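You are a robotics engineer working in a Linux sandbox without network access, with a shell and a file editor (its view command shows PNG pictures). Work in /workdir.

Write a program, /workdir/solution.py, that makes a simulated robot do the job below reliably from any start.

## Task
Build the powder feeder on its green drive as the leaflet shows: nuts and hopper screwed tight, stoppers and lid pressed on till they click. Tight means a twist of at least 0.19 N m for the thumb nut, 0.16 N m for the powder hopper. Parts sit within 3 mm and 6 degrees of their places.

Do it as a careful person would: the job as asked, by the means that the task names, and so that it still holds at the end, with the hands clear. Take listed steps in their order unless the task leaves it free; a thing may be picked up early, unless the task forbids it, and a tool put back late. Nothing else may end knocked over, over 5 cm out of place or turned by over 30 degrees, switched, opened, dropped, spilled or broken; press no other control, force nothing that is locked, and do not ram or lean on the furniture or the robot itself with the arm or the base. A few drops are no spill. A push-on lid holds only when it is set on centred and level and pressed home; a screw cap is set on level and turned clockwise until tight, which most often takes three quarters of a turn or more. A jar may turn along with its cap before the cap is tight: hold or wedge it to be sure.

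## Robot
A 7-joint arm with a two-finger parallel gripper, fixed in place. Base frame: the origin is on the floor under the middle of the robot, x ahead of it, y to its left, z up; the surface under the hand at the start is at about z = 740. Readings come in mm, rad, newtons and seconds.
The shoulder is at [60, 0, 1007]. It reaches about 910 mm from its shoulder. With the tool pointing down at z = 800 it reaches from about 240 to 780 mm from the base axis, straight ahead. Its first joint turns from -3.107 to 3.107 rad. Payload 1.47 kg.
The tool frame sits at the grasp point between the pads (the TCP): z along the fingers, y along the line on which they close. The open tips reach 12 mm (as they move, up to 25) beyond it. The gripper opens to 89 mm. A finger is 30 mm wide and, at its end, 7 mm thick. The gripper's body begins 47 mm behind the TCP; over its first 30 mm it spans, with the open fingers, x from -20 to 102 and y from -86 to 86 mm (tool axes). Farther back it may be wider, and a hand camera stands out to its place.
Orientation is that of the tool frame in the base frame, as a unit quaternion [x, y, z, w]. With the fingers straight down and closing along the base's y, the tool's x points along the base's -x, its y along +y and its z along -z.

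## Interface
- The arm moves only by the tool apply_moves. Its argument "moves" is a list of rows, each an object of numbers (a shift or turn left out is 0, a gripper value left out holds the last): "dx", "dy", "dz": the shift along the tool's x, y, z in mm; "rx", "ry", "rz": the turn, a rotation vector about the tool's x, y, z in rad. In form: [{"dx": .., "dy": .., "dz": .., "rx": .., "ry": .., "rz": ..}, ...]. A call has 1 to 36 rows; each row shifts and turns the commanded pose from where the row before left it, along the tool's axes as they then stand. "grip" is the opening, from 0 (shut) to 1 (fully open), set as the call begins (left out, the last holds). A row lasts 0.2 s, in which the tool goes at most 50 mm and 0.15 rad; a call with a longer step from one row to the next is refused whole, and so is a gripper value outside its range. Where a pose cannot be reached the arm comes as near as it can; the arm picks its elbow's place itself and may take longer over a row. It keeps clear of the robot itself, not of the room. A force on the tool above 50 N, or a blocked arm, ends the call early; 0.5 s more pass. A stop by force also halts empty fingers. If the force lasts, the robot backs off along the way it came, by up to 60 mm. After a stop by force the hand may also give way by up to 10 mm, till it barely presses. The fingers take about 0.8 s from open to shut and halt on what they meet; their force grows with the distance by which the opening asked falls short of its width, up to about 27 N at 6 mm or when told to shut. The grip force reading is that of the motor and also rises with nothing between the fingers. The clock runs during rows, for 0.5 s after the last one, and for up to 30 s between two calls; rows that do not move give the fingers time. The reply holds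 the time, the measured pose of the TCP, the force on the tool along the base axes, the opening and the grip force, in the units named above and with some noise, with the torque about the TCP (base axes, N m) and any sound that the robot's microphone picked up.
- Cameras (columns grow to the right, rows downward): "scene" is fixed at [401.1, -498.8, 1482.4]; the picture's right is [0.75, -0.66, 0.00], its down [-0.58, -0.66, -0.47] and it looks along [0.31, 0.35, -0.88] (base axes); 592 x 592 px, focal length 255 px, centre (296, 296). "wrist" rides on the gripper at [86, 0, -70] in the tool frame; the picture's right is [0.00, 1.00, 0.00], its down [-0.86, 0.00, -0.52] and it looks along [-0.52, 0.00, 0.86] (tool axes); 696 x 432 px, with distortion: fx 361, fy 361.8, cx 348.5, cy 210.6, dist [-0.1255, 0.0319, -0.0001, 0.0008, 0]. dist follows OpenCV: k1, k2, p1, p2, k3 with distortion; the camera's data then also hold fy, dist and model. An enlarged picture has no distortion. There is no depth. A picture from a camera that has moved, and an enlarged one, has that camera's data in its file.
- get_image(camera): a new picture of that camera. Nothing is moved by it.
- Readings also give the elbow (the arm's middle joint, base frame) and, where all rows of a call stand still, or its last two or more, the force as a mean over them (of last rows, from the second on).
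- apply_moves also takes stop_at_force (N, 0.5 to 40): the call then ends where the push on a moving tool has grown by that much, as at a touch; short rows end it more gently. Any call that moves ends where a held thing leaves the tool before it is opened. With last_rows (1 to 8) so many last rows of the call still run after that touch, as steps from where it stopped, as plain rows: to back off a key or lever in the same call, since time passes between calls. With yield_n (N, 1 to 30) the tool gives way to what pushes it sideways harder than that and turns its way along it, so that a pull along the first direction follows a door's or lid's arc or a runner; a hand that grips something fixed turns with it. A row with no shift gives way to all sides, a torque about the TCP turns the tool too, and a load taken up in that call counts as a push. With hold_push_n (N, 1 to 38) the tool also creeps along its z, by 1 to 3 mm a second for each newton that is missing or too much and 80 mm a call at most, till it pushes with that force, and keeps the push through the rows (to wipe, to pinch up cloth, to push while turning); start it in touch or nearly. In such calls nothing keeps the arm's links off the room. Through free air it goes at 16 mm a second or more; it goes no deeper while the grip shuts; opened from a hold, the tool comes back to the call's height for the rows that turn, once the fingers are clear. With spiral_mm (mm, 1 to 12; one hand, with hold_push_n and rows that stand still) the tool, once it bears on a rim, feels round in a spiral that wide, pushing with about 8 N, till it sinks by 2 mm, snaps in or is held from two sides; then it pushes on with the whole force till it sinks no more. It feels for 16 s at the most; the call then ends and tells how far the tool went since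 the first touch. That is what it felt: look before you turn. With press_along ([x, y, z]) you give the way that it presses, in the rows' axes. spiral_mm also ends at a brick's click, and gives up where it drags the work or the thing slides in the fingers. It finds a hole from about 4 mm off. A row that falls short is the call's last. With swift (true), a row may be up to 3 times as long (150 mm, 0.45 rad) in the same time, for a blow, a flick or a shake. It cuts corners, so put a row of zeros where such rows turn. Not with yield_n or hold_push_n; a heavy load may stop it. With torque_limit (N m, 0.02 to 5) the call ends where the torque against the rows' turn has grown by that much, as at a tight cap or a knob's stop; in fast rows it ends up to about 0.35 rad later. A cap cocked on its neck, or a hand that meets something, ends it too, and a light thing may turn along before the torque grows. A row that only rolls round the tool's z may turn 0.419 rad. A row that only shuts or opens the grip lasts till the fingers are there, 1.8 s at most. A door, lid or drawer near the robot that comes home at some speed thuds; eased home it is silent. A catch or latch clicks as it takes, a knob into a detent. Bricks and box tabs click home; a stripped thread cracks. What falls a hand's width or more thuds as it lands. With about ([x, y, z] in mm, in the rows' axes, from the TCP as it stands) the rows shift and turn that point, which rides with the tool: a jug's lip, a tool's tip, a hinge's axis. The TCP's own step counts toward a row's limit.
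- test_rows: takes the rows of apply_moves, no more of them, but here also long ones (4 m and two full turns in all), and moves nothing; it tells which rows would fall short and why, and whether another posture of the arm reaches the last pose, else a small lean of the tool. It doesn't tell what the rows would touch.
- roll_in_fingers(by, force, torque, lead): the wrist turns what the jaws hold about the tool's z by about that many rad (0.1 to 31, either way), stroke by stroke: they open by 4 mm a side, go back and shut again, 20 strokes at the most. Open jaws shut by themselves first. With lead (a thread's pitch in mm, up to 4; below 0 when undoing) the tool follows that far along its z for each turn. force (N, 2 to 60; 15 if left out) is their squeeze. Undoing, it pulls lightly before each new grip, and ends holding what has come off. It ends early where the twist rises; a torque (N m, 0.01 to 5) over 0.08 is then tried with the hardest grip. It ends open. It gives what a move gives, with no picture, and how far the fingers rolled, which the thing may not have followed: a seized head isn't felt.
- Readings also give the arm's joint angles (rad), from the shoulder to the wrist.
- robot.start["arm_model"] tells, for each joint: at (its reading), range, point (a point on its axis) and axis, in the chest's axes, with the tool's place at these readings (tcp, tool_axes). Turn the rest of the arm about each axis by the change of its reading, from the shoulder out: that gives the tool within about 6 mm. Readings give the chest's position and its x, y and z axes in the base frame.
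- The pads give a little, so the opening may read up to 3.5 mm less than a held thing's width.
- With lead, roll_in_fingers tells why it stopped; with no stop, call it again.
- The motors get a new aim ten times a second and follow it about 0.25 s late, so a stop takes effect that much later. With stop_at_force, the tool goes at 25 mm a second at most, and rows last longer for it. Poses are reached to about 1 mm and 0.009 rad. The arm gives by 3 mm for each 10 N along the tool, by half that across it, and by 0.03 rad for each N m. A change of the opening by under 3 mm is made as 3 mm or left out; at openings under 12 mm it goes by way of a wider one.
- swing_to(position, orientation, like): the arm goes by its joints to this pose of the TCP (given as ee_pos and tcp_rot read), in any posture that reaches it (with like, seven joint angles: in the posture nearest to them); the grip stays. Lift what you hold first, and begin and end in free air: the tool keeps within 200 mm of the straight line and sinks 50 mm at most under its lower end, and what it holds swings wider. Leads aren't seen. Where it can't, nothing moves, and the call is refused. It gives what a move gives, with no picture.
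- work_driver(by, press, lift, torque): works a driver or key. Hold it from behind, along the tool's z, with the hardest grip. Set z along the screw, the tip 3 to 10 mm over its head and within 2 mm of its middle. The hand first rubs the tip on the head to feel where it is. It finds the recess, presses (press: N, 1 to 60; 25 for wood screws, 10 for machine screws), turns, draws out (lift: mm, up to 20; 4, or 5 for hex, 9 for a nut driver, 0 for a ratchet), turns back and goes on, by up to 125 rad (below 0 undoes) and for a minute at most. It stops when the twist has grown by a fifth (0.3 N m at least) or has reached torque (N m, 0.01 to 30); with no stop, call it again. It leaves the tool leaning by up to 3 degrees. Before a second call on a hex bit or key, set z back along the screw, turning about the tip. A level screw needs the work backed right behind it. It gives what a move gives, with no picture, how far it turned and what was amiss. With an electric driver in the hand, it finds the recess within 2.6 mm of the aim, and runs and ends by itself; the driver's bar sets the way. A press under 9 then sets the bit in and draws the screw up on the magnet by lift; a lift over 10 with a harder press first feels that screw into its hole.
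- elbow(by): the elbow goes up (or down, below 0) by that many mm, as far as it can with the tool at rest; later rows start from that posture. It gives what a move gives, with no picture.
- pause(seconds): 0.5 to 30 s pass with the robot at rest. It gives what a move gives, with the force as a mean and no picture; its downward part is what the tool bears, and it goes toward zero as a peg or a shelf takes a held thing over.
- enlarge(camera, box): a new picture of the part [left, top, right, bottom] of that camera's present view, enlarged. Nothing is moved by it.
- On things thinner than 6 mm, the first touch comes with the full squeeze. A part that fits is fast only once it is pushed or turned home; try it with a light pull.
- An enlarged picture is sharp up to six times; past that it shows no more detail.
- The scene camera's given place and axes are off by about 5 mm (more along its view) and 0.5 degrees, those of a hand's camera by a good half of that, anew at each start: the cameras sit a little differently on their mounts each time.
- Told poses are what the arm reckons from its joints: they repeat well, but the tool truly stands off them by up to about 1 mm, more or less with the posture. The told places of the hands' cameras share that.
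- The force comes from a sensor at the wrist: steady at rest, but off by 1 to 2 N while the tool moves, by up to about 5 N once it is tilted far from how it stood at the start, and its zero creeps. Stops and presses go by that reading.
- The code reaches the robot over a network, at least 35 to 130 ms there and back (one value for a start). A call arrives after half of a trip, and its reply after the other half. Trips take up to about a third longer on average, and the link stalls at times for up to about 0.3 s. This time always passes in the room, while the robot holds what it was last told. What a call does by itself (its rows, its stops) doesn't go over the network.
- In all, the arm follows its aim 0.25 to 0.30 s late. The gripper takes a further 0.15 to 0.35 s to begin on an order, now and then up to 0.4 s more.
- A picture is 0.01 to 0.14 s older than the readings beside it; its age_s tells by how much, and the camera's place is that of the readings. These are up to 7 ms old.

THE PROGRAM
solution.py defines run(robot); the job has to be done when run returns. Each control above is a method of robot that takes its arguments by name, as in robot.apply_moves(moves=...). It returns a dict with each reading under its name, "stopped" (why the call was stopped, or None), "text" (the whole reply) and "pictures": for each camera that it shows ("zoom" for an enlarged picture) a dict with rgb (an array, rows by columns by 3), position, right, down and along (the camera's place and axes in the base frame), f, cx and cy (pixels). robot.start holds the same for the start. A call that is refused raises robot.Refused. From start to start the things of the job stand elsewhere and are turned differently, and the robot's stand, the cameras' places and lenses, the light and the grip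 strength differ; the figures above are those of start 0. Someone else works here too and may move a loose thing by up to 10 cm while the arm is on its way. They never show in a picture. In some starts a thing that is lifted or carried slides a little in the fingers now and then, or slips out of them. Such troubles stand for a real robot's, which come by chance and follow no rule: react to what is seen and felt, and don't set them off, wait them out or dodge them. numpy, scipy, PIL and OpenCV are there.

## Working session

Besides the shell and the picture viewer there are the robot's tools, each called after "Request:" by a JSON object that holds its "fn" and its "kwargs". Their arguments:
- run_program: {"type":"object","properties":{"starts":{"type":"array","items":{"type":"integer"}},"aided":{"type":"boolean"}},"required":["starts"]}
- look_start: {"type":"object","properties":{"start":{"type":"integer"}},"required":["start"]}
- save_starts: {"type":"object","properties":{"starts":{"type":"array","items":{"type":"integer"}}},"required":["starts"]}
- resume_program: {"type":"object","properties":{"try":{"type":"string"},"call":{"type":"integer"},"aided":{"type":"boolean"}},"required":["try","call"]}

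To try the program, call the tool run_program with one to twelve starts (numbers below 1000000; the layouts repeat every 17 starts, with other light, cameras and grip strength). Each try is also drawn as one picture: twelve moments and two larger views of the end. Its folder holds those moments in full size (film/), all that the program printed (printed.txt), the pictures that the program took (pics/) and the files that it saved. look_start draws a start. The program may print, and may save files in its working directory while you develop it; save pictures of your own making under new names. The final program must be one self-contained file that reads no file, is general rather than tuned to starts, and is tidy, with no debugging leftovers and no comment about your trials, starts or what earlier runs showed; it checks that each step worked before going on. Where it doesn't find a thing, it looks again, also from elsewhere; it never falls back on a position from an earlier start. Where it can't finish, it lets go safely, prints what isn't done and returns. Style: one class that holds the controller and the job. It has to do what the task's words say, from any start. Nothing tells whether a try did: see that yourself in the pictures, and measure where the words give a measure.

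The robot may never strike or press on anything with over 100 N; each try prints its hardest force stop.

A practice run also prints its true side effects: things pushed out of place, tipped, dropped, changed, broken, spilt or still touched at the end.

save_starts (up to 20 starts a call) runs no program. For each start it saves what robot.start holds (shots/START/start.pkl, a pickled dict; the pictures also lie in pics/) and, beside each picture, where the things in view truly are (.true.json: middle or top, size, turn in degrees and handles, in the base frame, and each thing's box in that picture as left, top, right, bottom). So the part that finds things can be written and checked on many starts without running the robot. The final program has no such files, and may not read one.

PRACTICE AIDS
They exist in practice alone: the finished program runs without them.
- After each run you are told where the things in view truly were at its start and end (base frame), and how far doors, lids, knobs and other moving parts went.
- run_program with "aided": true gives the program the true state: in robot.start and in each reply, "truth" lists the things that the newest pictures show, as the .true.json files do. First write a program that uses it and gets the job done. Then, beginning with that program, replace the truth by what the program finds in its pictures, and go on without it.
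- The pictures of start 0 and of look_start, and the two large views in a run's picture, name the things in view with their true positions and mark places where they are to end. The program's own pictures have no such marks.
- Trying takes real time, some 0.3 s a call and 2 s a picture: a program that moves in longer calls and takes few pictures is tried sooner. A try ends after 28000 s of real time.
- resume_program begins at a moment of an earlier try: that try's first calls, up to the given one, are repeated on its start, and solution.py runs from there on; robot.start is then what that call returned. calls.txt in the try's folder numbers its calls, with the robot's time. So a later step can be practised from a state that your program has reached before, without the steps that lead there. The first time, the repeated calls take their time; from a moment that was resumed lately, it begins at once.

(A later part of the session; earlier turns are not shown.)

```bash
cd /workdir && sed -n 1,520p dev/main.py
```

```text
"""Builds the powder feeder on its green drive, in the order of the leaflet.

Lengths are in mm. A pose is a 4 x 4 matrix; a part's frame has its origin in the
middle of its underside and z up along its axis.
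"""
from types import SimpleNamespace as Record

import cv2
import numpy as np
from scipy import ndimage
from scipy.optimize import least_squares
from scipy.spatial import KDTree
from scipy.spatial.transform import Rotation

UP = np.array([0.0, 0.0, 1.0])
BENCH = 740.0
LOOKOUT = BENCH + 330
WITHIN_REACH = ((380, 980), (-560, 560))
FULL_GAP = 88.8
FINGER_HALF_WIDTH = 15.5


# ---------------------------------------------------------------- geometry

def unit(v):
    return np.asarray(v, float) / (np.linalg.norm(v, axis=-1, keepdims=True) + 1e-12)


def shift(x=0.0, y=0.0, z=0.0):
    pose = np.eye(4)
    pose[:3, 3] = x, y, z
    return pose


def turn(x=0.0, y=0.0, z=0.0):
    """The pose that turns by a rotation vector, in degrees."""
    pose = np.eye(4)
    pose[:3, :3] = Rotation.from_rotvec([x, y, z], degrees=True).as_matrix()
    return pose


def nudge(six):
    return shift(*six[:3]) @ turn(*six[3:])


def apply(pose, points):
    return np.asarray(points, float) @ pose[:3, :3].T + pose[:3, 3]


def apply_each(poses, points):
    return points @ poses[:, :3, :3].transpose(0, 2, 1) + poses[:, None, :3, 3]


def inverse(pose):
    return np.linalg.inv(pose)


def heading_of(v):
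    return np.degrees(np.arctan2(v[1], v[0]))


def wrap(degrees):
    return (degrees + 180) % 360 - 180


def angle_between(a, b):
    return np.degrees(np.arccos(np.clip(unit(a) @ unit(b), -1, 1)))


def downward(heading, lean=0.0):
    """Fingers down with the camera toward the heading, the tips leaning that way too."""
    return turn(z=heading) @ turn(y=-lean) @ turn(x=180)


def between(a, b, share):
    spin = Rotation.from_matrix(a[:3, :3].T @ b[:3, :3]).as_rotvec(degrees=True)
    pose = a @ turn(*(spin * share))
    pose[:3, 3] += share * (b[:3, 3] - a[:3, 3])
    return pose


def circle(x, y, radius, z, spacing=1.2):
    """Points and tangents of a level circle."""
    count = int(np.clip(2 * np.pi * radius / spacing, 16, 120))
    a = (np.arange(count) + 0.5) * 2 * np.pi / count
    c, s = np.cos(a), np.sin(a)
    return np.c_[x + radius * c, y + radius * s, np.full(count, z)], np.c_[-s, c, 0 * a]


def segment(a, b, spacing=1.5):
    """Points and tangents of a straight edge."""
    a, b = np.array(a, float), np.array(b, float)
    count = int(np.clip(np.linalg.norm(b - a) / spacing, 2, 40))
    share = (np.arange(count)[:, None] + 0.5) / count
    return a + share * (b - a), np.tile(unit(b - a), (count, 1))


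def rectangle(x0, x1, y0, y1, z, spacing=1.5):
    corners = [(x0, y0, z), (x1, y0, z), (x1, y1, z), (x0, y1, z)]
    return [segment(corners[i - 1], corners[i], spacing) for i in range(4)]


# ---------------------------------------------------------------- the parts

def shape(name, section, face, hold=None, marks=(), bulk=(), period=0):
    """A turned part.

    section: the (radius, height) corners of its cross-section.
    face: the height of its telling level face, then its coloured rings (colour, radii, x, y).
    hold: radius, lowest fingertip height and top of the band that the pads take.
    marks: further edges that show on it; bulk: further edges that stand in the way.
    period: the turn about its axis after which it looks the same again; 0 if it is round.
    """
    section = np.array(section, float)
    solid = np.zeros((int(section[:, 1].max() * 10) + 3, int(section[:, 0].max() * 10) + 3), np.uint8)
    cv2.fillPoly(solid, [np.round(section * 10).astype(np.int32) + (0, 1)], 1)
    solid = ndimage.binary_erosion(solid, np.ones((3, 3)), border_value=1)
    shell = [edge[0] for edge in bulk]
    for a, b in zip(section, np.roll(section, -1, 0)):
        for radius, z in np.linspace(a, b, int(np.linalg.norm(b - a) / 10) + 1, endpoint=False):
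            shell.append(circle(0, 0, radius, z, 6)[0])
    return Record(name=name, face=face, section=section, solid=solid, hold=hold, period=period,
                  keyed=period >= 180,
                  edges=[circle(0, 0, r, z) for r, z in section if r > 0] + list(marks),
                  shell=np.vstack(shell), radius=section[:, 0].max(), height=section[:, 1].max())


def washer_section(bore, radius):
    return [(bore, .5), (bore + .5, 0), (radius - .4, 0), (radius, .4),
            (radius, 3.6), (radius - .4, 4), (bore + .5, 4), (bore, 3.5)]


def fin_edges():
    for angle in range(0, 360, 60):
        for y in (-1.55, 1.55):
            yield segment(*apply(turn(z=angle), [(5, y, 56.6), (21.4, y, 56.6)]))
            yield segment(*apply(turn(z=angle), [(21.9, y, 35), (21.9, y, 55.6)]), 2.5)


DRIVE_HEIGHT = 40.0
TRAY_HEIGHT = 22.0
PLATTER_TOP = 4.0
STUD_Y, STUD_TOP = 61.0, 54.0
COVER_THICKNESS = 8.0
NECK_X = 16.0
NUT_TORQUE, HOPPER_TORQUE = 0.19, 0.16
SHOE_HOLES = {'black': (-42, -17), 'white': (-42, 17)}
STOPPER_HOLES = {'red': (-53, -58), 'blue': (-53, 58)}
STUD_HOLES = [(-NECK_X, STUD_Y), (-NECK_X, -STUD_Y)]

DRIVE = shape(
    'drive', [(0, .5), (41, .5), (41, 1.8), (39.5, 4), (5, 4), (5, 22.1), (3.8, 23.6), (0, 23.6)],
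    face=(2, ('metal', 8, 37, 0, 0), *[('green', 0, 12, x, y) for x in (-38, 38) for y in (-63, 63)]),
    marks=[circle(0, y, r, z, .4) for y in (STUD_Y, -STUD_Y) for r, z in ((2, STUD_TOP), (3, 52.5))],
    bulk=rectangle(-56, 56, -81, 81, 0, 6)
    + [segment((0, y, 0), (0, y, STUD_TOP + 3), 4) for y in (STUD_Y, -STUD_Y)], period=180)
THRUST_WASHER = shape('white thrust washer', washer_section(5.3, 15.95),
                      face=(4, ('white', 7, 14, 0, 0)), hold=(16, -4, 4))
BRASS_WASHER = shape('brass washer', washer_section(3.4, 9),
                     face=(4, ('brass', 4, 8, 0, 0)), hold=(9, -4, 4))
DISC = shape(
    'metering disc',
    [(5.35, 0), (37.3, 0), (37.3, 3.8), (36.5, 4.6), (9.6, 5.2), (9.6, 14.25), (9, 14.85), (5.35, 14.85)],
    face=(4, ('brass', 14, 34, 0, 0)), hold=(9.6, 6, 15.4))
RING = shape('chamber ring', [(41.6, .5), (49, .5), (49, 25.6), (42.5, 26), (41.7, 24.6)],
             face=(26, ('blue', 43, 48, 0, 0)), hold=(4.7, 12, 26))
COVER = shape(
    'chamber cover', [(8, 8), (15, 8), (15, 23), (14.1, 24), (8.8, 24), (8, 23.1)],
    face=(8, *[('metal', 0, 20, 10, y) for y in (-50, 50)],
          *[(colour, 3, 9, *at) for colour, at in STOPPER_HOLES.items()]),
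    marks=rectangle(-67, 35, -76, 76, 8)
    + [circle(*at, 3.5, 8, .6) for at in STUD_HOLES]
    + [circle(*at, r, 8) for at in SHOE_HOLES.values() for r in (6.5, 12)]
    + [circle(*at, r, 8) for at in STOPPER_HOLES.values() for r in (3.5, 9)],
    bulk=rectangle(-67, 35, -76, 76, 8, 6) + rectangle(-67, 35, -76, 76, 0, 6),
    hold=(15, 10, 24), period=360)
NUT = shape(
    'thumb nut',
    [(3.35, 0), (6.75, 0), (6.75, 7.45), (12.4, 7.45), (12.4, 16.6), (12, 17), (4.15, 17), (3.35, 16.2)],
    face=(17, ('metal', 5, 11, 0, 0)), hold=(12.5, 9.5, 17))
SHOES = {colour: shape(
    f'{colour} shoe', [(0, 0), (4.6, 0), (5.9, 1.3), (5.9, 19.6), (9, 19.6), (9, 34.4), (8.4, 35), (0, 35)],
    face=(35, (colour, 0, 7, 0, 0)), hold=(9, 24, 35)) for colour in SHOE_HOLES}
STOPPERS = {colour: shape(
    f'{colour} stopper',
    [(0, 0), (1, 0), (2.9, 2), (2.9, 8.5), (4.5, 8.5), (4.5, 14.3), (6.9, 14.3), (6.9, 27.5), (6.4, 28), (0, 28)],
    face=(28, (colour, 0, 5, 0, 0)), hold=(7, 16, 28)) for colour in STOPPER_HOLES}
HOPPER = shape(
    'powder hopper',
    [(15.5, 0), (19.15, 0), (19.15, 18.55), (26.95, 36.75), (26.95, 49.4), (26.95, 79.3), (26.95, 96),
     (23.9, 96), (23.9, 37), (8, 16), (8, 14), (15.5, 14)],
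    face=(96, ('metal', 0, 26, 0, 0)), hold=(27, 74, 96))
STIRRER = shape(
    'stirrer',
    [(0, 0), (3, 0), (6.75, 5.5), (6.75, 6.5), (2.9, 6.5), (2.9, 78.2), (5.9, 78.2), (5.9, 101.5),
     (5.4, 102), (0, 102)],
    face=(102, ('red', 0, 5, 0, 0)), marks=fin_edges(),
    bulk=[circle(0, 0, 22, z, 6) for z in (34, 45, 57)], hold=(6, 86, 102), period=60)
LID = shape(
    'hopper lid', [(0, 1), (29.8, 1), (29.8, 13.2), (28.8, 14.2), (12, 14.2), (12, 33), (11, 34), (0, 34)],
    face=(14, ('black', 0, 27, 0, 0)), hold=(12, 18, 34))


# The plainest things come first: what stands where they do cannot be another part.
KIT = [DRIVE, COVER, RING, DISC, HOPPER, LID, STIRRER, THRUST_WASHER, SHOES['white'], *STOPPERS.values(),
       BRASS_WASHER, BRASS_WASHER, NUT, NUT, SHOES['black']]


def outline(kind, eye):
    """The edges of a part that show from the eye, as points and tangents in its frame."""
    edges = list(kind.edges)
    toward, away = np.arctan2(eye[1], eye[0]), np.hypot(eye[0], eye[1])
    for (r0, z0), (r1, z1) in zip(kind.section, np.roll(kind.section, -1, 0)):
        if z1 - z0 > 3:
            grazing = (r0 + (eye[2] - z0) * (r1 - r0) / (z1 - z0)) / max(away, 1e-6)
            for a in toward + np.arccos(grazing) * np.array([1, -1]) if abs(grazing) < 1 else ():
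                c, s = np.cos(a), np.sin(a)
                edges.append(segment((r0 * c, r0 * s, z0), (r1 * c, r1 * s, z1), 1.0))
    points, tangents = (np.vstack(column) for column in zip(*edges))
    steps = np.r_[0.2:2:0.2, 2:110:1.0]
    rays = points[:, None] + unit(eye - points)[:, None] * steps[:, None]
    rows = np.clip(np.round(rays[..., 2] * 10) + 1, 0, kind.solid.shape[0] - 1).astype(int)
    columns = np.minimum(np.hypot(rays[..., 0], rays[..., 1]) * 10 + .5, kind.solid.shape[1] - 1)
    shown = ~kind.solid[rows, columns.astype(int)].any(1)
    return points[shown], tangents[shown]


# ---------------------------------------------------------------- the hand

def tip_reach(gap):
    """How far the fingertips stand beyond the TCP."""
    return np.interp(gap, [0, 8, 26, 36, 53, 74, 88.8], [23.9, 24.4, 24.5, 23.8, 21.8, 17, 11.9])


def hand_boxes(gap):
    """The fingers and the gripper's body as boxes (low corner, high corner) in the tool frame."""
    g, tip = gap / 2, tip_reach(gap)
    finger = np.array([
        [(-16, g, tip - 42), (16, g + 8, tip + .3)],
        [(-10, g, tip - 42), (10, g + 14, tip - 9)],
        [(-15, g - 2, tip - 70), (15, g + 22, tip - 38)],
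        [(-9, g + 10, tip - 95), (9, 57 + .35 * gap, tip - 52)]])
    other = np.sort(finger * (1, -1, 1), axis=1)
    body = np.array([
        [(-26, -53, -150), (26, 53, -47)], [(-38, -50, -285), (38, 50, -95)],
        [(-58, -16, -122), (-30, 16, -84)], [(35, -6, -132), (80, 6, -88)],
        [(74, -15, -103), (111, 15, -65)]])
    return np.concatenate([finger, other, body])


def behind_fingers(view, points):
    """Which points the fingers hide from the hand camera."""
    to_tool = inverse(view.tool)
    eye = apply(to_tool, view.pose[:3, 3])
    rays = (apply(to_tool, points) - eye)[..., None, None, :]
    share = (hand_boxes(view.gap)[:8] - eye) / np.where(np.abs(rays) < 1e-6, 1e-6, rays)
    enter, leave = share.min(-2).max(-1), share.max(-2).min(-1)
    return ((enter < leave) & (enter < 1) & (leave > 0)).any(-1)


# ---------------------------------------------------------------- pictures

def camera_pose(picture):
    pose = shift(*picture['position'])
    axes = np.array([picture['right'], picture['down'], picture['along']], float).T
    pose[:3, :3] = Rotation.from_matrix(axes).as_matrix()
    return pose


def project(view, points):
    local = (np.asarray(points, float) - view.pose[:3, 3]) @ view.pose[:3, :3]
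    depth = np.maximum(local[..., 2], 1)
    x, y = local[..., 0] / depth, local[..., 1] / depth
    if view.dist is not None:
        k1, k2, p1, p2 = view.dist[:4]
        r2 = x * x + y * y
        gain = 1 + k1 * r2 + k2 * r2 * r2
        x, y = (x * gain + 2 * p1 * x * y + p2 * (r2 + 2 * x * x),
                y * gain + p1 * (r2 + 2 * y * y) + 2 * p2 * x * y)
    return np.stack([view.cx + view.fx * x, view.cy + view.fy * y], -1)


def in_picture(view, pixels, margin=0):
    size = np.array(view.rgb.shape[1::-1])
    return ((pixels >= margin) & (pixels <= size - 1 - margin)).all(-1)


def sample(image, pixels):
    flat = pixels.reshape(-1, 2).astype(np.float32)
    padded = np.vstack([flat, np.zeros((-len(flat) % 1024, 2), np.float32)]).reshape(-1, 1024, 2)
    values = cv2.remap(image, padded, None, cv2.INTER_LINEAR, borderValue=0)
    return values.reshape(-1, *image.shape[2:])[:len(flat)].reshape(pixels.shape[:-1] + image.shape[2:])


def edge_strength(view, pixels, normals, blur):
    """How much more the picture changes along the normals than across them, against its grain."""
    if blur not in view.slopes:
        image = np.sqrt(view.rgb.astype(np.float32) + 6)
        slopes = [ndimage.gaussian_filter(image, (blur, blur, 0), order=order)
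                  for order in ((0, 1, 0), (1, 0, 0))]
        grain = 2.5 * np.median(np.abs(slopes[0][::3, ::3])) + 0.03 / blur
        view.slopes[blur] = np.concatenate(slopes, -1) / grain
    slopes = view.slopes[blur]
    gx, gy = sample(slopes[..., :3].copy(), pixels), sample(slopes[..., 3:].copy(), pixels)
    nx, ny = normals[..., :1], normals[..., 1:]
    along = np.sqrt(((gx * nx + gy * ny) ** 2).mean(-1))
    across = np.sqrt(((gx * ny - gy * nx) ** 2).mean(-1))
    return np.maximum(along - across, 0)


def shown_edges(view, kind, pose):
    """A part's visible edge points, with their pixels and their normals in the picture."""
    points, tangents = outline(kind, apply(inverse(pose), view.pose[:3, 3]))
    pixels = project(view, apply(pose, points))
    along = unit(project(view, apply(pose, points + 0.1 * tangents)) - pixels)
    keep = in_picture(view, pixels, 4) & ~behind_fingers(view, apply(pose, points))
    return points[keep], pixels[keep], along[keep][:, ::-1] * (1, -1)


def pixel_size(view, point):
    return (np.asarray(point) - view.pose[:3, 3]) @ view.pose[:3, 2] / view.fx


def edge_scores(view, points, normals, trials, blur):
    """How well the picture bears out a part's edge points at each of the trial poses."""
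    stride = len(points) // 250 + 1
    scores = []
    for batch in np.array_split(trials, len(trials) // 1500 + 1):
        pixels = project(view, apply_each(batch, points[::stride]))
        strength = edge_strength(view, pixels, normals[::stride], blur)
        scores.append((strength / (strength + 3)).mean(1))
    return np.concatenate(scores)


def search(view, kind, pose, shifts=(), turns=()):
    """Searches, coarse to fine, up to the given shifts and turns about the part's top, either way."""
    ranges = np.array([(*v, 0, 0, 0) for v in shifts] + [(0, 0, 0, *v) for v in turns], float)
    while True:
        points, pixels, normals = shown_edges(view, kind, pose)
        if len(points) < 20:
            return pose
        probes = project(view, apply_each(moved(kind, pose, ranges / 50), points))
        spans = 50 * np.percentile(np.abs(((probes - pixels) * normals).sum(-1)), 90, axis=1) + 1e-6
        step = 1.0
        while np.prod(2 * np.round(spans / step) + 1) > 4000:
            step *= 1.15
        amounts = np.stack(np.meshgrid(*(steps_within(1, step / span) for span in spans)), -1)
        trials = moved(kind, pose, amounts.reshape(-1, len(spans)) @ ranges)
        blur = float(np.clip(2 ** np.round(np.log2(step * .75)), 1, 8))
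        pose = trials[edge_scores(view, points, normals, trials, blur).argmax()]
        if step == 1:
            return pose
        ranges = ranges * np.minimum(1.6 * step / spans, 1)[:, None]


def moved(kind, pose, changes):
    """The poses that a part has after these shifts and turns about its top."""
    top = apply(pose, (0, 0, kind.height))
    spins = Rotation.from_rotvec(changes[:, 3:], degrees=True).as_matrix()
    poses = np.tile(np.eye(4), (len(changes), 1, 1))
    poses[:, :3, :3] = spins @ pose[:3, :3]
    poses[:, :3, 3] = top + changes[:, :3] + spins @ (pose[:3, 3] - top)
    return poses


def steps_within(limit, step):
    count = int(limit / step + 0.5)
    return np.arange(-count, count + 1) * step


def sight(view, kind, pose):
    """The direction in which the camera sees a part's top."""
    return unit(apply(pose, (0, 0, kind.height)) - view.pose[:3, 3])


def slide_search(view, kind, pose, radius, depth=0.0, spin=0.0):
    return search(view, kind, pose, [(radius, 0, 0), (0, radius, 0), depth * sight(view, kind, pose)], [spin * UP])


def match_edges(view, kind, pose, reach):
    """Pairs each visible edge point with the nearest edge in the picture."""
    points, pixels, normals = shown_edges(view, kind, pose)
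    if len(points) < 20:
        return Record(view=view, points=points[:0], pixels=pixels[:0], normals=normals[:0], count=20)
    offsets = np.arange(-reach, reach + 0.01, 0.25)
    strength = edge_strength(view, pixels[:, None] + offsets[:, None] * normals[:, None],
                             normals[:, None], 1.0)
    inner = strength[:, 1:-1]
    peaks = (inner >= strength[:, :-2]) & (inner > strength[:, 2:]) & (inner > 1.5)
    worth = np.where(peaks, np.sqrt(inner) / (1 + (2 * offsets[1:-1] / reach) ** 2), 0)
    found = peaks.any(1)
    pixels = pixels + offsets[1:-1][worth.argmax(1), None] * normals
    return Record(view=view, points=points[found], pixels=pixels[found], normals=normals[found],
                  count=len(points))


def misfit(match, pose):
    return ((project(match.view, apply(pose, match.points)) - match.pixels) * match.normals).sum(1)


def refine(view, kind, pose, freedom):
    """Fits a pose to the edges in a view. Gives it with the share of edges that agree.

    freedom: how far the pose may be expected to be off, in mm along and degrees about the part's axes.
    """
    start, amount, freedom = pose, np.zeros(6), np.array(freedom, float)
    for reach in (3.0, 2.0, 1.5):
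        match = match_edges(view, kind, pose, reach)
        if len(match.points) < 12:
            return start, 0.0
        amount = least_squares(lambda a: np.r_[misfit(match, start @ nudge(a * freedom)), a],
                               amount, loss='soft_l1', f_scale=0.5).x
        pose = start @ nudge(amount * freedom)
    return pose, (np.abs(misfit(match, pose)) < 1).sum() / match.count


def meeting_point(eyes, points, trust=0.2):
    """The point nearest to the lines of sight from the eyes through the points, and its distance from them."""
    across = [np.eye(3) - np.outer(ray, ray) for ray in unit(np.array(points) - eyes)]
    rows = np.vstack(across + [trust * np.eye(3)])
    wanted = np.concatenate([a @ eye for a, eye in zip(across, eyes)] + [trust * np.mean(points, axis=0)])
    point = np.linalg.lstsq(rows, wanted, rcond=None)[0]
    return point, np.linalg.norm(rows @ point - wanted)


# ---------------------------------------------------------------- finding things

CELL = 2.0
# Range of brightness, tint (red and blue over green) and its tolerance: logarithms, against the bench.
COLOURS = {
    'bench': ((-.5, .4), (0, 0), .06),
    'green': ((-.6, 0), (-.23, .01), .1),
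    'tray': ((-.6, -.1), (.05, .15), .05),
    'metal': ((-.9, .9), (.12, .09), .06),
    'white': ((.25, .9), (.13, .05), .08),
    'black': ((-1.8, -.42), (.12, .1), .07),
    'brass': ((-.8, .6), (.33, -.65), .35),
    'red': ((-1.2, .1), (1, .03), .5),
    'blue': ((-1, .2), (-.2, .52), .25),
    'paper': ((0, .9), (.15, 0), .07)}


def level_grid(window, z, spacing=CELL):
    x, y = np.meshgrid(np.arange(*window[0], spacing), np.arange(*window[1], spacing), indexing='ij')
    return np.stack([x, y, np.full(x.shape, z)], -1)


def add_tones(view):
    """Adds the picture's colours against the bench's, and the mask of what the fingers leave clear."""
    clear = np.ones(view.rgb.shape[:2], np.uint8)
    for box in hand_boxes(view.gap)[:8]:
        corners = np.stack(np.meshgrid(*box.T), -1).reshape(-1, 3)
        pixels = np.clip(project(view, apply(view.tool, corners)), -5000, 5000).astype(np.int32)
        cv2.fillConvexPoly(clear, cv2.convexHull(pixels), 0)
    view.clear = ndimage.binary_erosion(clear, iterations=10).astype(np.float32)
    tones = np.log(cv2.GaussianBlur(view.rgb.astype(np.float32), (0, 0), .7) + 8)
    pixels = project(view, level_grid(((420, 850), (-470, 350)), BENCH, 8))
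    view.tones = tones - np.median(sample(tones, pixels[sample(view.clear, pixels) > .9]), axis=0)
    return view


def likeness(tones, colour):
    (dark, bright), (red, blue), tolerance = COLOURS[colour]
    r, g, b = np.moveaxis(tones, -1, 0)
    level = (r + g + b) / 3
    off = (((level - np.clip(level, dark, bright)) / .1) ** 2
           + ((r - g - red) ** 2 + (b - g - blue) ** 2) / tolerance ** 2)
    return 1 / (1 + off * off)


def laid_flat(views, grid):
    """Each view's tones on a level grid, with the cells that it sees."""
    for view in views:
        pixels = project(view, grid)
        seen = sample(view.clear, pixels) > .99
        if seen.any():
            yield sample(view.tones, pixels), seen


def evidence(views, grid, colours):
    """Maps of some colours, and of the edges' doubled direction, as the views agree on them."""
    maps = np.zeros((len(colours) + 3, *grid.shape[:2]), np.float32)
    for tones, seen in laid_flat(views, grid):
        gx, gy = (cv2.Sobel(tones, -1, *order, scale=1 / 8) for order in ((0, 1), (1, 0)))
        xx, xy, yy = (np.einsum('ijk,ijk->ij', *pair) for pair in ((gx, gx), (gx, gy), (gy, gy)))
        power = xx + yy + .003
        maps += seen * np.array([*(likeness(tones, c) for c in colours), (xx - yy) / power, 2 * xy / power, seen])
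    maps = maps[:-1] / (maps[-1] + .3)
    return dict(zip(colours, maps)), maps[-2:]


def face_score(kind, angle, colours, edges):
    """How well a part's face, turned by that angle, suits each cell of the maps."""
    height, *rings = kind.face
    half = int(np.linalg.norm(kind.shell[:, :2], axis=1).max() / CELL) + 2
    cells = apply(turn(z=-angle), level_grid([(-half * CELL, half * CELL + 1)] * 2, 0))
    score = 1.0
    for colour, inner, outer, x, y in rings:
        away = np.hypot(cells[..., 0] - x, cells[..., 1] - y)
        stencil = ((away >= inner) & (away <= outer)).astype(np.float32)
        score = score * np.maximum(correlate(colours[colour], stencil / stencil.sum()), 0) ** (1 / len(rings))
    points, tangents = (apply(turn(z=angle), np.vstack(column)) for column in zip(*kind.edges))
    level = (np.abs(points[:, 2] - height) < 1.6) & (np.abs(tangents[:, 2]) < .1)
    doubled = 2 * np.arctan2(tangents[level, 1], tangents[level, 0])
    agreement = 0.0
    for field, weights in zip(edges, (-np.cos(doubled), -np.sin(doubled))):
        stencil = np.zeros(cells.shape[:2], np.float32)
        np.add.at(stencil, tuple((np.round(points[level, :2] / CELL).astype(int) + half).T), weights)
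        agreement = agreement + correlate(field, stencil / level.sum())
    return score * np.maximum(agreement, 0)


def correlate(image, stencil):
    return cv2.filter2D(image, -1, stencil, borderType=cv2.BORDER_CONSTANT)


def sightings(views, kind, window, heights):
    """The places in a window where a part seems to stand, as (score, pose), the likeliest first."""
    found = []
    for z in heights:
```

```bash
cd /workdir && sed -n 520,900p dev/main.py
```

```text
    for z in heights:
        grid = level_grid(window, z + kind.face[0])
        maps = evidence(views, grid, sorted({ring[0] for ring in kind.face[1:]}))
        for angle in np.arange(0, kind.period, 4) - kind.period / 2 if kind.keyed else (0,):
            score = face_score(kind, angle, *maps)
            peaks = (score == cv2.dilate(score, np.ones((9, 9)))) & (score > max(.05, score.max() / 3))
            found += [(s, shift(x, y, z) @ turn(z=angle)) for s, (x, y, _) in zip(score[peaks], grid[peaks])]
    return sorted(found, key=lambda sighting: -sighting[0])


def straight_run(points, least):
    """The longest straight run among some points on the bench, if it has that many of them.

    Gives the points along it and its normal, which points away from the robot.
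    """
    if len(points) < least:
        return None
    angles = np.radians(np.arange(0, 360, .5))
    normals = np.c_[np.cos(angles), np.sin(angles), 0 * angles]
    strips = np.maximum(points @ normals.T // 8, 0).astype(int)
    votes = np.array([np.convolve(np.bincount(column, minlength=200), (1, 1))[2:200] for column in strips.T])
    best, strip = np.unravel_index(votes.argmax(), votes.shape)
    run = points[np.abs(points @ normals[best] - 8 * (strip + 2)) < 9]
    if len(run) < least:
        return None
    middle = run.mean(0)
    along = np.linalg.svd(run - middle, full_matrices=False)[2][0]
    reach = (run - middle) @ along
    normal = np.cross(along, UP)
    return middle + np.arange(reach.min() - 20, reach.max() + 20, 12)[:, None] * along, normal * np.sign(normal @ middle)


def surroundings(views):
    """Points of what bounds the work place: the neighbour's side of the yellow line, the leaflet and the wall."""
    bearings = np.radians(np.arange(-65, 65, .6))
    rays = np.c_[np.cos(bearings), np.sin(bearings), 0 * bearings]
    grid = rays[:, None] * np.arange(350.0, 1120, 4)[:, None] + BENCH * UP
    flat = list(laid_flat(views, grid))
    seen = sum(mask for _, mask in flat)
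    bench, paper, yellow = (sum(likeness(tones, colour) * mask for tones, mask in flat) / np.maximum(seen, 1)
                            for colour in ('bench', 'paper', 'brass'))
    patches, _ = ndimage.label(ndimage.binary_opening(bench > .4, np.ones((3, 3))))
    bench = (patches > 0) & (np.bincount(patches.ravel())[patches] > 1500)
    ends = {True: [], False: []}
    for ray in np.flatnonzero(bench.any(1)):
        last = np.flatnonzero(bench[ray])[-1]
        if (seen[ray, last:last + 9] > 0).sum() == 9:
            ends[bool(paper[ray, last + 1:last + 6].max() > .8)].append(grid[ray, last])
    sheets = [np.zeros((1, 3))]
    for points, least, start, slope, extent in (
            (grid[yellow > .5], 80, (15, 60), (1, 0), 200),
            (np.array(ends[True]), 15, (-4, 0), (.57, .82), 330),
            (np.array(ends[False]), 15, (-4, 0), (0, 1), 450)):
        run = straight_run(points, least)
        if run is not None:
            for outward, up in start + np.arange(0, extent, 12)[:, None] * slope:
                sheets.append(run[0] + outward * run[1] + up * UP)
    return np.vstack(sheets)


# ---------------------------------------------------------------- controller and job

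class FeederBuilder:
    """Drives the arm and builds the feeder."""

    def __init__(self, robot):
        self.robot = robot
        self.state = robot.start
        self.goal = self.tool()
        self.mount = np.zeros(6)
        self.lens = robot.start['pictures']['wrist']
        self.things = [Record(kind=kind, pose=None, fitted=False, misses=[]) for kind in KIT]
        self.drive = self.things[0]
        self.room = self.holders = self.bare = np.zeros((1, 3))
        self.held = self.grip = self.seen = None
        self.clicked = False
        model = robot.start['arm_model']
        joints = np.array(model['point'], float)
        to_wrist = np.array(model['tool_axes']) @ (joints[4] - model['tcp'])
        self.shoulder = joints[1] + robot.start['chest position']
        self.wrist_back, self.wrist_aside = -to_wrist[2], np.hypot(*to_wrist[:2])
        self.stretch = np.linalg.norm(joints[3] - joints[1]) + np.linalg.norm(joints[4] - joints[3])
        self.camera = inverse(self.tool()) @ camera_pose(self.lens)

    # ------------------------------------------------------------ moving

    def tool(self):
        pose = shift(*self.state['ee_pos'])
        pose[:3, :3] = Rotation.from_quat(self.state['tcp_rot']).as_matrix()
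        return pose

    def gap(self):
        return self.state['finger_gap']

    def command(self, control, **arguments):
        self.state = getattr(self.robot, control)(**arguments)
        self.clicked |= 'heard: snap' in self.state['text'] or 'heard: click' in self.state['text']

    def check_hold(self):
        """Raises LookupError if the held part has left the fingers."""
        if self.held and self.gap() < 2 * self.held.kind.hold[0] - 3.8:
            thing, self.held, self.goal = self.held, None, self.tool()
            raise LookupError(f'the {thing.kind.name} slipped out of the fingers')

    def follow(self, poses, step=45.0, swivel=8.0, rest=0, **options):
        """Goes through the poses in straight lines. Tells whether the tool got to the last."""
        rows, aims, at = [], [], self.goal
        for pose in poses:
            start = at
            spin = np.degrees(Rotation.from_matrix((inverse(start) @ pose)[:3, :3]).magnitude())
            count = int(max(np.linalg.norm((pose - start)[:3, 3]) / step, spin / swivel) + 0.999)
            for index in range(count):
                aim = between(start, pose, (index + 1) / count)
                change = inverse(at) @ aim
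                values = np.r_[change[:3, 3], Rotation.from_matrix(change[:3, :3]).as_rotvec()]
                rows.append(dict(zip(('dx', 'dy', 'dz', 'rx', 'ry', 'rz'), values.tolist())))
                aims.append(aim)
                at = aim
        rows += [{'dz': 0.0}] * rest
        aims += [at] * rest
        for first in range(0, len(rows), 36):
            self.command('apply_moves', moves=rows[first:first + 36], **options)
            self.goal = aims[first:first + 36][-1]
            self.check_hold()
            if self.state['stopped'] or 'out of reach' in self.state['text']:
                self.goal = self.tool()
                return False
        return True

    def settle(self, pose, tolerance=0.5):
        """Goes to a pose in free air and trims what the arm's servos leave over."""
        self.follow([pose], step=20, rest=2)
        for _ in range(3):
            error = (pose - self.tool())[:3, 3]
            if np.hypot(*error[:2]) < tolerance or self.state['stopped']:
                break
            self.follow([shift(*(error * (0.7, 0.7, 0))) @ self.goal], rest=2)

    def set_gap(self, gap):
        self.follow([], rest=4, grip=float(np.clip(gap / FULL_GAP, 0, 1)))

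    def feel_down(self, distance, force, step=1.0):
        """Lowers the tool by up to that distance. Tells whether it touched something."""
        return not self.follow([shift(z=-distance) @ self.goal], step=step, stop_at_force=force)

    def bearing(self, point):
        return heading_of(np.asarray(point)[:2] - self.shoulder[:2])

    def wrist(self, pose):
        """Where the wrist's middle comes to lie for a pose of the tool."""
        back = apply(pose, (0, 0, -self.wrist_back))
        outward = back - self.shoulder
        return back - self.wrist_aside * unit(outward - (outward @ pose[:3, 2]) * pose[:3, 2])

    def slack(self, pose):
        """How much farther the arm could comfortably stretch at this pose."""
        return self.stretch - 9 - np.linalg.norm(self.wrist(pose) - self.shoulder)

    def drawn_in(self, pose):
        """The pose, moved level toward the shoulder as far as reach demands."""
        while self.slack(pose) < 0:
            pose = shift(*(3 * unit((self.shoulder - pose[:3, 3]) * (1, 1, 0)))) @ pose
        return pose

    def obstacles(self, *ignored):
        shells = [apply(thing.pose, thing.kind.shell) for thing in self.things
                  if thing.pose is not None and thing is not self.held
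                  and not any(thing is other for other in ignored)]
        return np.vstack(shells + [self.room, self.holders])

    def clearance(self, pose, gap, points):
        """The least distance of the hand, wrist and forearm from the points."""
        points = points[np.linalg.norm(points - apply(pose, (0, 0, -120)), axis=1) < 330]
        if not len(points):
            return 100.0
        local = apply(inverse(pose), points)[:, None]
        boxes = hand_boxes(gap)
        beyond = np.maximum(boxes[:, 0] - local, local - boxes[:, 1])
        least = (np.linalg.norm(np.maximum(beyond, 0), axis=2) + np.minimum(beyond.max(2), 0)).min()
        wrist = self.wrist(pose)
        for centre in (wrist, (wrist + apply(pose, (0, 0, 40 - self.wrist_back))) / 2,
                       wrist + 70 * unit(self.shoulder + 120 * UP - wrist)):
            least = min(least, np.linalg.norm(points - centre, axis=1).min() - 58)
        return least

    def load_clearance(self, pose, points):
        """How high the held part passes over the points near it."""
        if self.held is None:
            return 100.0
        shell = apply(pose @ self.grip, self.held.kind.shell)
        low, high = shell.min(0) - 12, shell.max(0) + 12
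        near = ((points > low) & (points < high))[:, :2].all(1)
        return shell[:, 2].min() - points[near, 2].max(initial=BENCH)

    def crossing(self, start, end):
        """Poses on a level way between two poses; the hand turns without passing its end stop."""
        turns = [wrap(heading_of(p[:3, 1]) + 90 - self.bearing(p[:3, 3])) + self.bearing(p[:3, 3])
                 for p in (start, end)]
        bare = [shift(*p[:3, 3]) @ turn(z=-a) @ shift(*-p[:3, 3]) @ p for p, a in zip((start, end), turns)]
        count = int(max(np.linalg.norm((end - start)[:3, 3]) / 40, abs(turns[1] - turns[0]) / 15)) + 1
        way = []
        for share in np.linspace(0, 1, count + 1):
            pose = between(*bare, share)
            pose[:3, :3] = turn(z=np.interp(share, (0, 1), turns))[:3, :3] @ pose[:3, :3]
            way.append(pose)
        return way

    def travel(self, end, gap=None):
        """Goes to a pose in free air, passing over whatever stands in between."""
        self.goal = between(self.goal, self.tool(), 0.35)
        start, points = self.goal, self.obstacles()
        width = max(self.gap(), gap or 0)
        wanted = min([15.0] + [self.clearance(p, width, points) - 1 for p in (start, end)])
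        over = min([15.0] + [self.load_clearance(p, points) - 1 for p in (start, end)])
        level = self.crossing(start, end)
        for height in np.arange(min(start[2, 3], end[2, 3]), 1200, 15):
            way = [self.drawn_in(shift(z=max(height - p[2, 3], 0)) @ p) for p in level]
            checks = way + [between(a, b, .5) for a, b in zip([start] + way, way + [end])]
            if all(self.clearance(p, width, points) > wanted and self.load_clearance(p, points) > over
                   for p in checks):
                break
        options = {} if gap is None else {'grip': gap / FULL_GAP}
        self.follow(way + [end], step=45 if self.held is None else 25, rest=3, **options)
        if self.state['stopped']:
            self.follow([], rest=5)
            raise LookupError('the way was blocked')

    # ------------------------------------------------------------ looking

    def view_of(self, picture):
        """A hand camera's picture with its pose; the picture's own axes are finer than the tool's reading."""
        tool = self.tool()
        if picture is not self.lens:
            tool[:3, :3] = (camera_pose(picture) @ inverse(self.camera))[:3, :3]
        told = tool @ self.camera
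        return Record(rgb=np.asarray(picture['rgb'], np.uint8), told=told, pose=told @ nudge(self.mount),
                      fx=picture['f'], fy=picture.get('fy', picture['f']), cx=picture['cx'],
                      cy=picture['cy'], dist=picture.get('dist'), slopes={}, tool=tool, gap=self.gap())

    def wide_view(self):
        return self.view_of(self.robot.get_image(camera='wrist')['pictures']['wrist'])

    def close_view(self, points, margin):
        """An enlarged picture of the points and a margin round them."""
        camera = self.view_of(self.lens)
        pixels = project(camera, points)
        border = margin / pixel_size(camera, points.mean(0))
        size = np.array(camera.rgb.shape[1::-1])
        half = np.minimum(np.maximum(np.ptp(pixels, axis=0) / 2 + border, size / 12), size / 2)
        middle = np.clip((pixels.min(0) + pixels.max(0)) / 2, half, size - half)
        box = np.r_[middle - half, middle + half].astype(int).tolist()
        return self.view_of(self.robot.enlarge(camera='wrist', box=box)['pictures']['zoom'])

    def view_part(self, kind, pose, margin):
        return self.close_view(apply(pose, np.vstack([edge[0] for edge in kind.edges])), margin)

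    def viewpoint(self, point, distance, heading=0.0, lean=0.0, below=0.0):
        """A free and reachable tool pose that has the point that far off, so many degrees below the picture's middle."""
        points = self.obstacles()
        for extra in range(0, 200, 20):
            seen = apply(self.camera @ turn(x=-below), (0, 0, distance + extra))
            for tilt in np.arange(lean, 56, 4):
                pose = shift(*point) @ downward(self.bearing(point) + heading, tilt) @ shift(*-seen)
                if self.slack(pose) > 0:
                    break
            pose = self.drawn_in(pose)
            if self.clearance(pose, FULL_GAP, points) > 15:
                break
        return pose

    def look_round(self, aside=0.0):
        """Wide pictures of the whole work place, from six places high above it."""
        views = []
        for radius, lean, bearings in ((640, 42, (14, -9, -32)), (500, 25, (-34, -8, 18))):
            for bearing in bearings:
                self.travel(shift(*self.shoulder[:2]) @ turn(z=bearing + aside)
                            @ shift(radius, 0, LOOKOUT) @ downward(0, lean), FULL_GAP)
                views.append(add_tones(self.wide_view()))
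        return views

    def is_free(self, point):
        """Tells whether a point lies on the own part of the bench, and not over another thing."""
        for thing in self.things:
            if thing.pose is not None:
                local, shell = apply(inverse(thing.pose), point)[:2], thing.kind.shell[:, :2]
                if (((local > shell.min(0)) & (local < shell.max(0))).all() if thing.kind.keyed
                        else np.linalg.norm(local) < np.linalg.norm(shell, axis=1).max() + 3):
                    return False
        return np.linalg.norm((self.room - point)[:, :2], axis=1).min() > 10

    def locate(self, views):
        """Finds all things that are still loose in the views."""
        loose = [thing for thing in self.things if not thing.fitted]
        for thing in loose:
            thing.pose = None
        for thing in loose:
            kind = thing.kind
            heights = [DRIVE_HEIGHT] if kind is DRIVE else [0] if kind is COVER else np.arange(0, 33, 4)
            for score, pose in sightings(views, kind, WITHIN_REACH, BENCH + np.array(heights)):
                misses = sum(np.linalg.norm((pose - miss)[:2, 3]) < 8 for miss in thing.misses)
                if score > 0.12 and misses < 2 and self.is_free(pose[:3, 3]):
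                    thing.pose = pose
                    self.note('found', kind.name, pose[:3, 3], heading_of(pose[:3, 0]), score)
                    break

    def survey(self):
        """Finds the drive, the parts and what bounds the work place, and calibrates the hand camera."""
        pose = shift(560, 0, LOOKOUT) @ downward(0, 10)
        self.command('swing_to', position=pose[:3, 3].tolist(), like=[0, 0, 0, 1.9, 0, 1.1, 0],
                     orientation=Rotation.from_matrix(pose[:3, :3]).as_quat().tolist())
        self.goal = self.tool()
        views = []
        for aside in (0, -6, 4):
            views += self.look_round(aside)
            self.room = surroundings(views)
            self.locate(views)
            if all(thing.pose is not None for thing in self.things):
                break
        if self.drive.pose is None:
            raise RuntimeError('the drive was not found')
        self.calibrate()
        self.drive.fitted = True
        for view in views:
            view.pose = view.told @ nudge(self.mount)
        self.room = surroundings(views)
        self.locate(views)
        grid = level_grid(WITHIN_REACH, BENCH + TRAY_HEIGHT, 6)
        tray = ndimage.binary_opening(evidence(views, grid, ['tray'])[0]['tray'] > .5, np.ones((3, 3)))
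        cups = [apply(thing.pose, circle(0, 0, 28, 41, 6)[0]) for thing in self.things
                if thing.kind is STIRRER and thing.pose is not None]
        self.holders = np.vstack([self.holders, grid[tray], *cups])
        grid = level_grid(WITHIN_REACH, BENCH, 10)
        self.bare = grid[ndimage.binary_erosion(evidence(views, grid, ['bench'])[0]['bench'] > .5, iterations=5)]

    def calibrate(self):
        """Finds how the camera truly sits on the hand, and the drive's exact pose, from views all round it."""
        drive, views, poses = self.drive, [], []
        for distance, heading, lean, below in (
                (230, 0, 20, -8), (260, 0, 0, -18), (175, 0, 0, 14), (190, 0, 40, 4), (200, -55, 0, -14),
                (170, -105, 0, 8), (200, 55, 0, -14), (170, 105, 0, 8)):
            self.travel(self.viewpoint(drive.pose[:3, 3] + 15 * UP, distance, heading, lean, below))
            view = self.view_part(DRIVE, drive.pose, 10)
            pose = slide_search(view, DRIVE, drive.pose, 12, depth=10)
            pose = slide_search(view, DRIVE, pose, 0.6, depth=1, spin=0 if views else 8)
            pose, share = refine(view, DRIVE, pose, (2, 2, 2, .3, .3, .3))
            self.note('cal', pose[:3, 3], heading_of(pose[:3, 0]), share)
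            if share > 0.4:
                drive.pose = drive.pose if views else shift(*pose[:3, 3]) @ turn(z=heading_of(pose[:3, 0]))
                views.append(view)
                poses.append(pose)
        if len(views) < 6:
            raise RuntimeError('the drive was not seen well enough')
        start, values = drive.pose, np.zeros(10)

        def errors(values):
            for view in views:
                view.pose = view.told @ nudge(values[:6])
            drive.pose = start @ shift(*values[6:9]) @ turn(z=values[9])
            return np.concatenate([misfit(match, drive.pose) for match in matches]
                                  + [values[:6] / (3, 3, 6, .4, .4, .4)])

        for reach in (1.5, 3.0, 2.0, 1.5):
            matches = [match_edges(view, DRIVE, pose, reach) for view, pose in zip(views, poses)]
            values = least_squares(errors, values, loss='soft_l1', f_scale=0.5).x
            errors(values)
            poses = [drive.pose] * len(views)
        self.mount = values[:6]
        self.note('mount', self.mount, drive.pose[:3, 3], heading_of(drive.pose[:3, 0]),
                  [np.sqrt((misfit(m, drive.pose) ** 2).mean()) for m in matches])

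    def note(self, *words):
        pass

    def measure(self, thing, second=None):
        """Measures a standing part from above and from a slant. Tells whether it is where it was thought."""
        kind = thing.kind
        peak = (0, 0, kind.height)
        span = np.abs(kind.shell[:, :2]).max()
        freedom = (2, 2, 1, 0, 0, 1 if kind.period else 0)
        self.travel(self.viewpoint(apply(thing.pose, peak), 150 + span, below=-20 if span < 20 else -10,
                                   lean=5 if span < 20 else 20), FULL_GAP if span > 20 else self.opening(kind))
```

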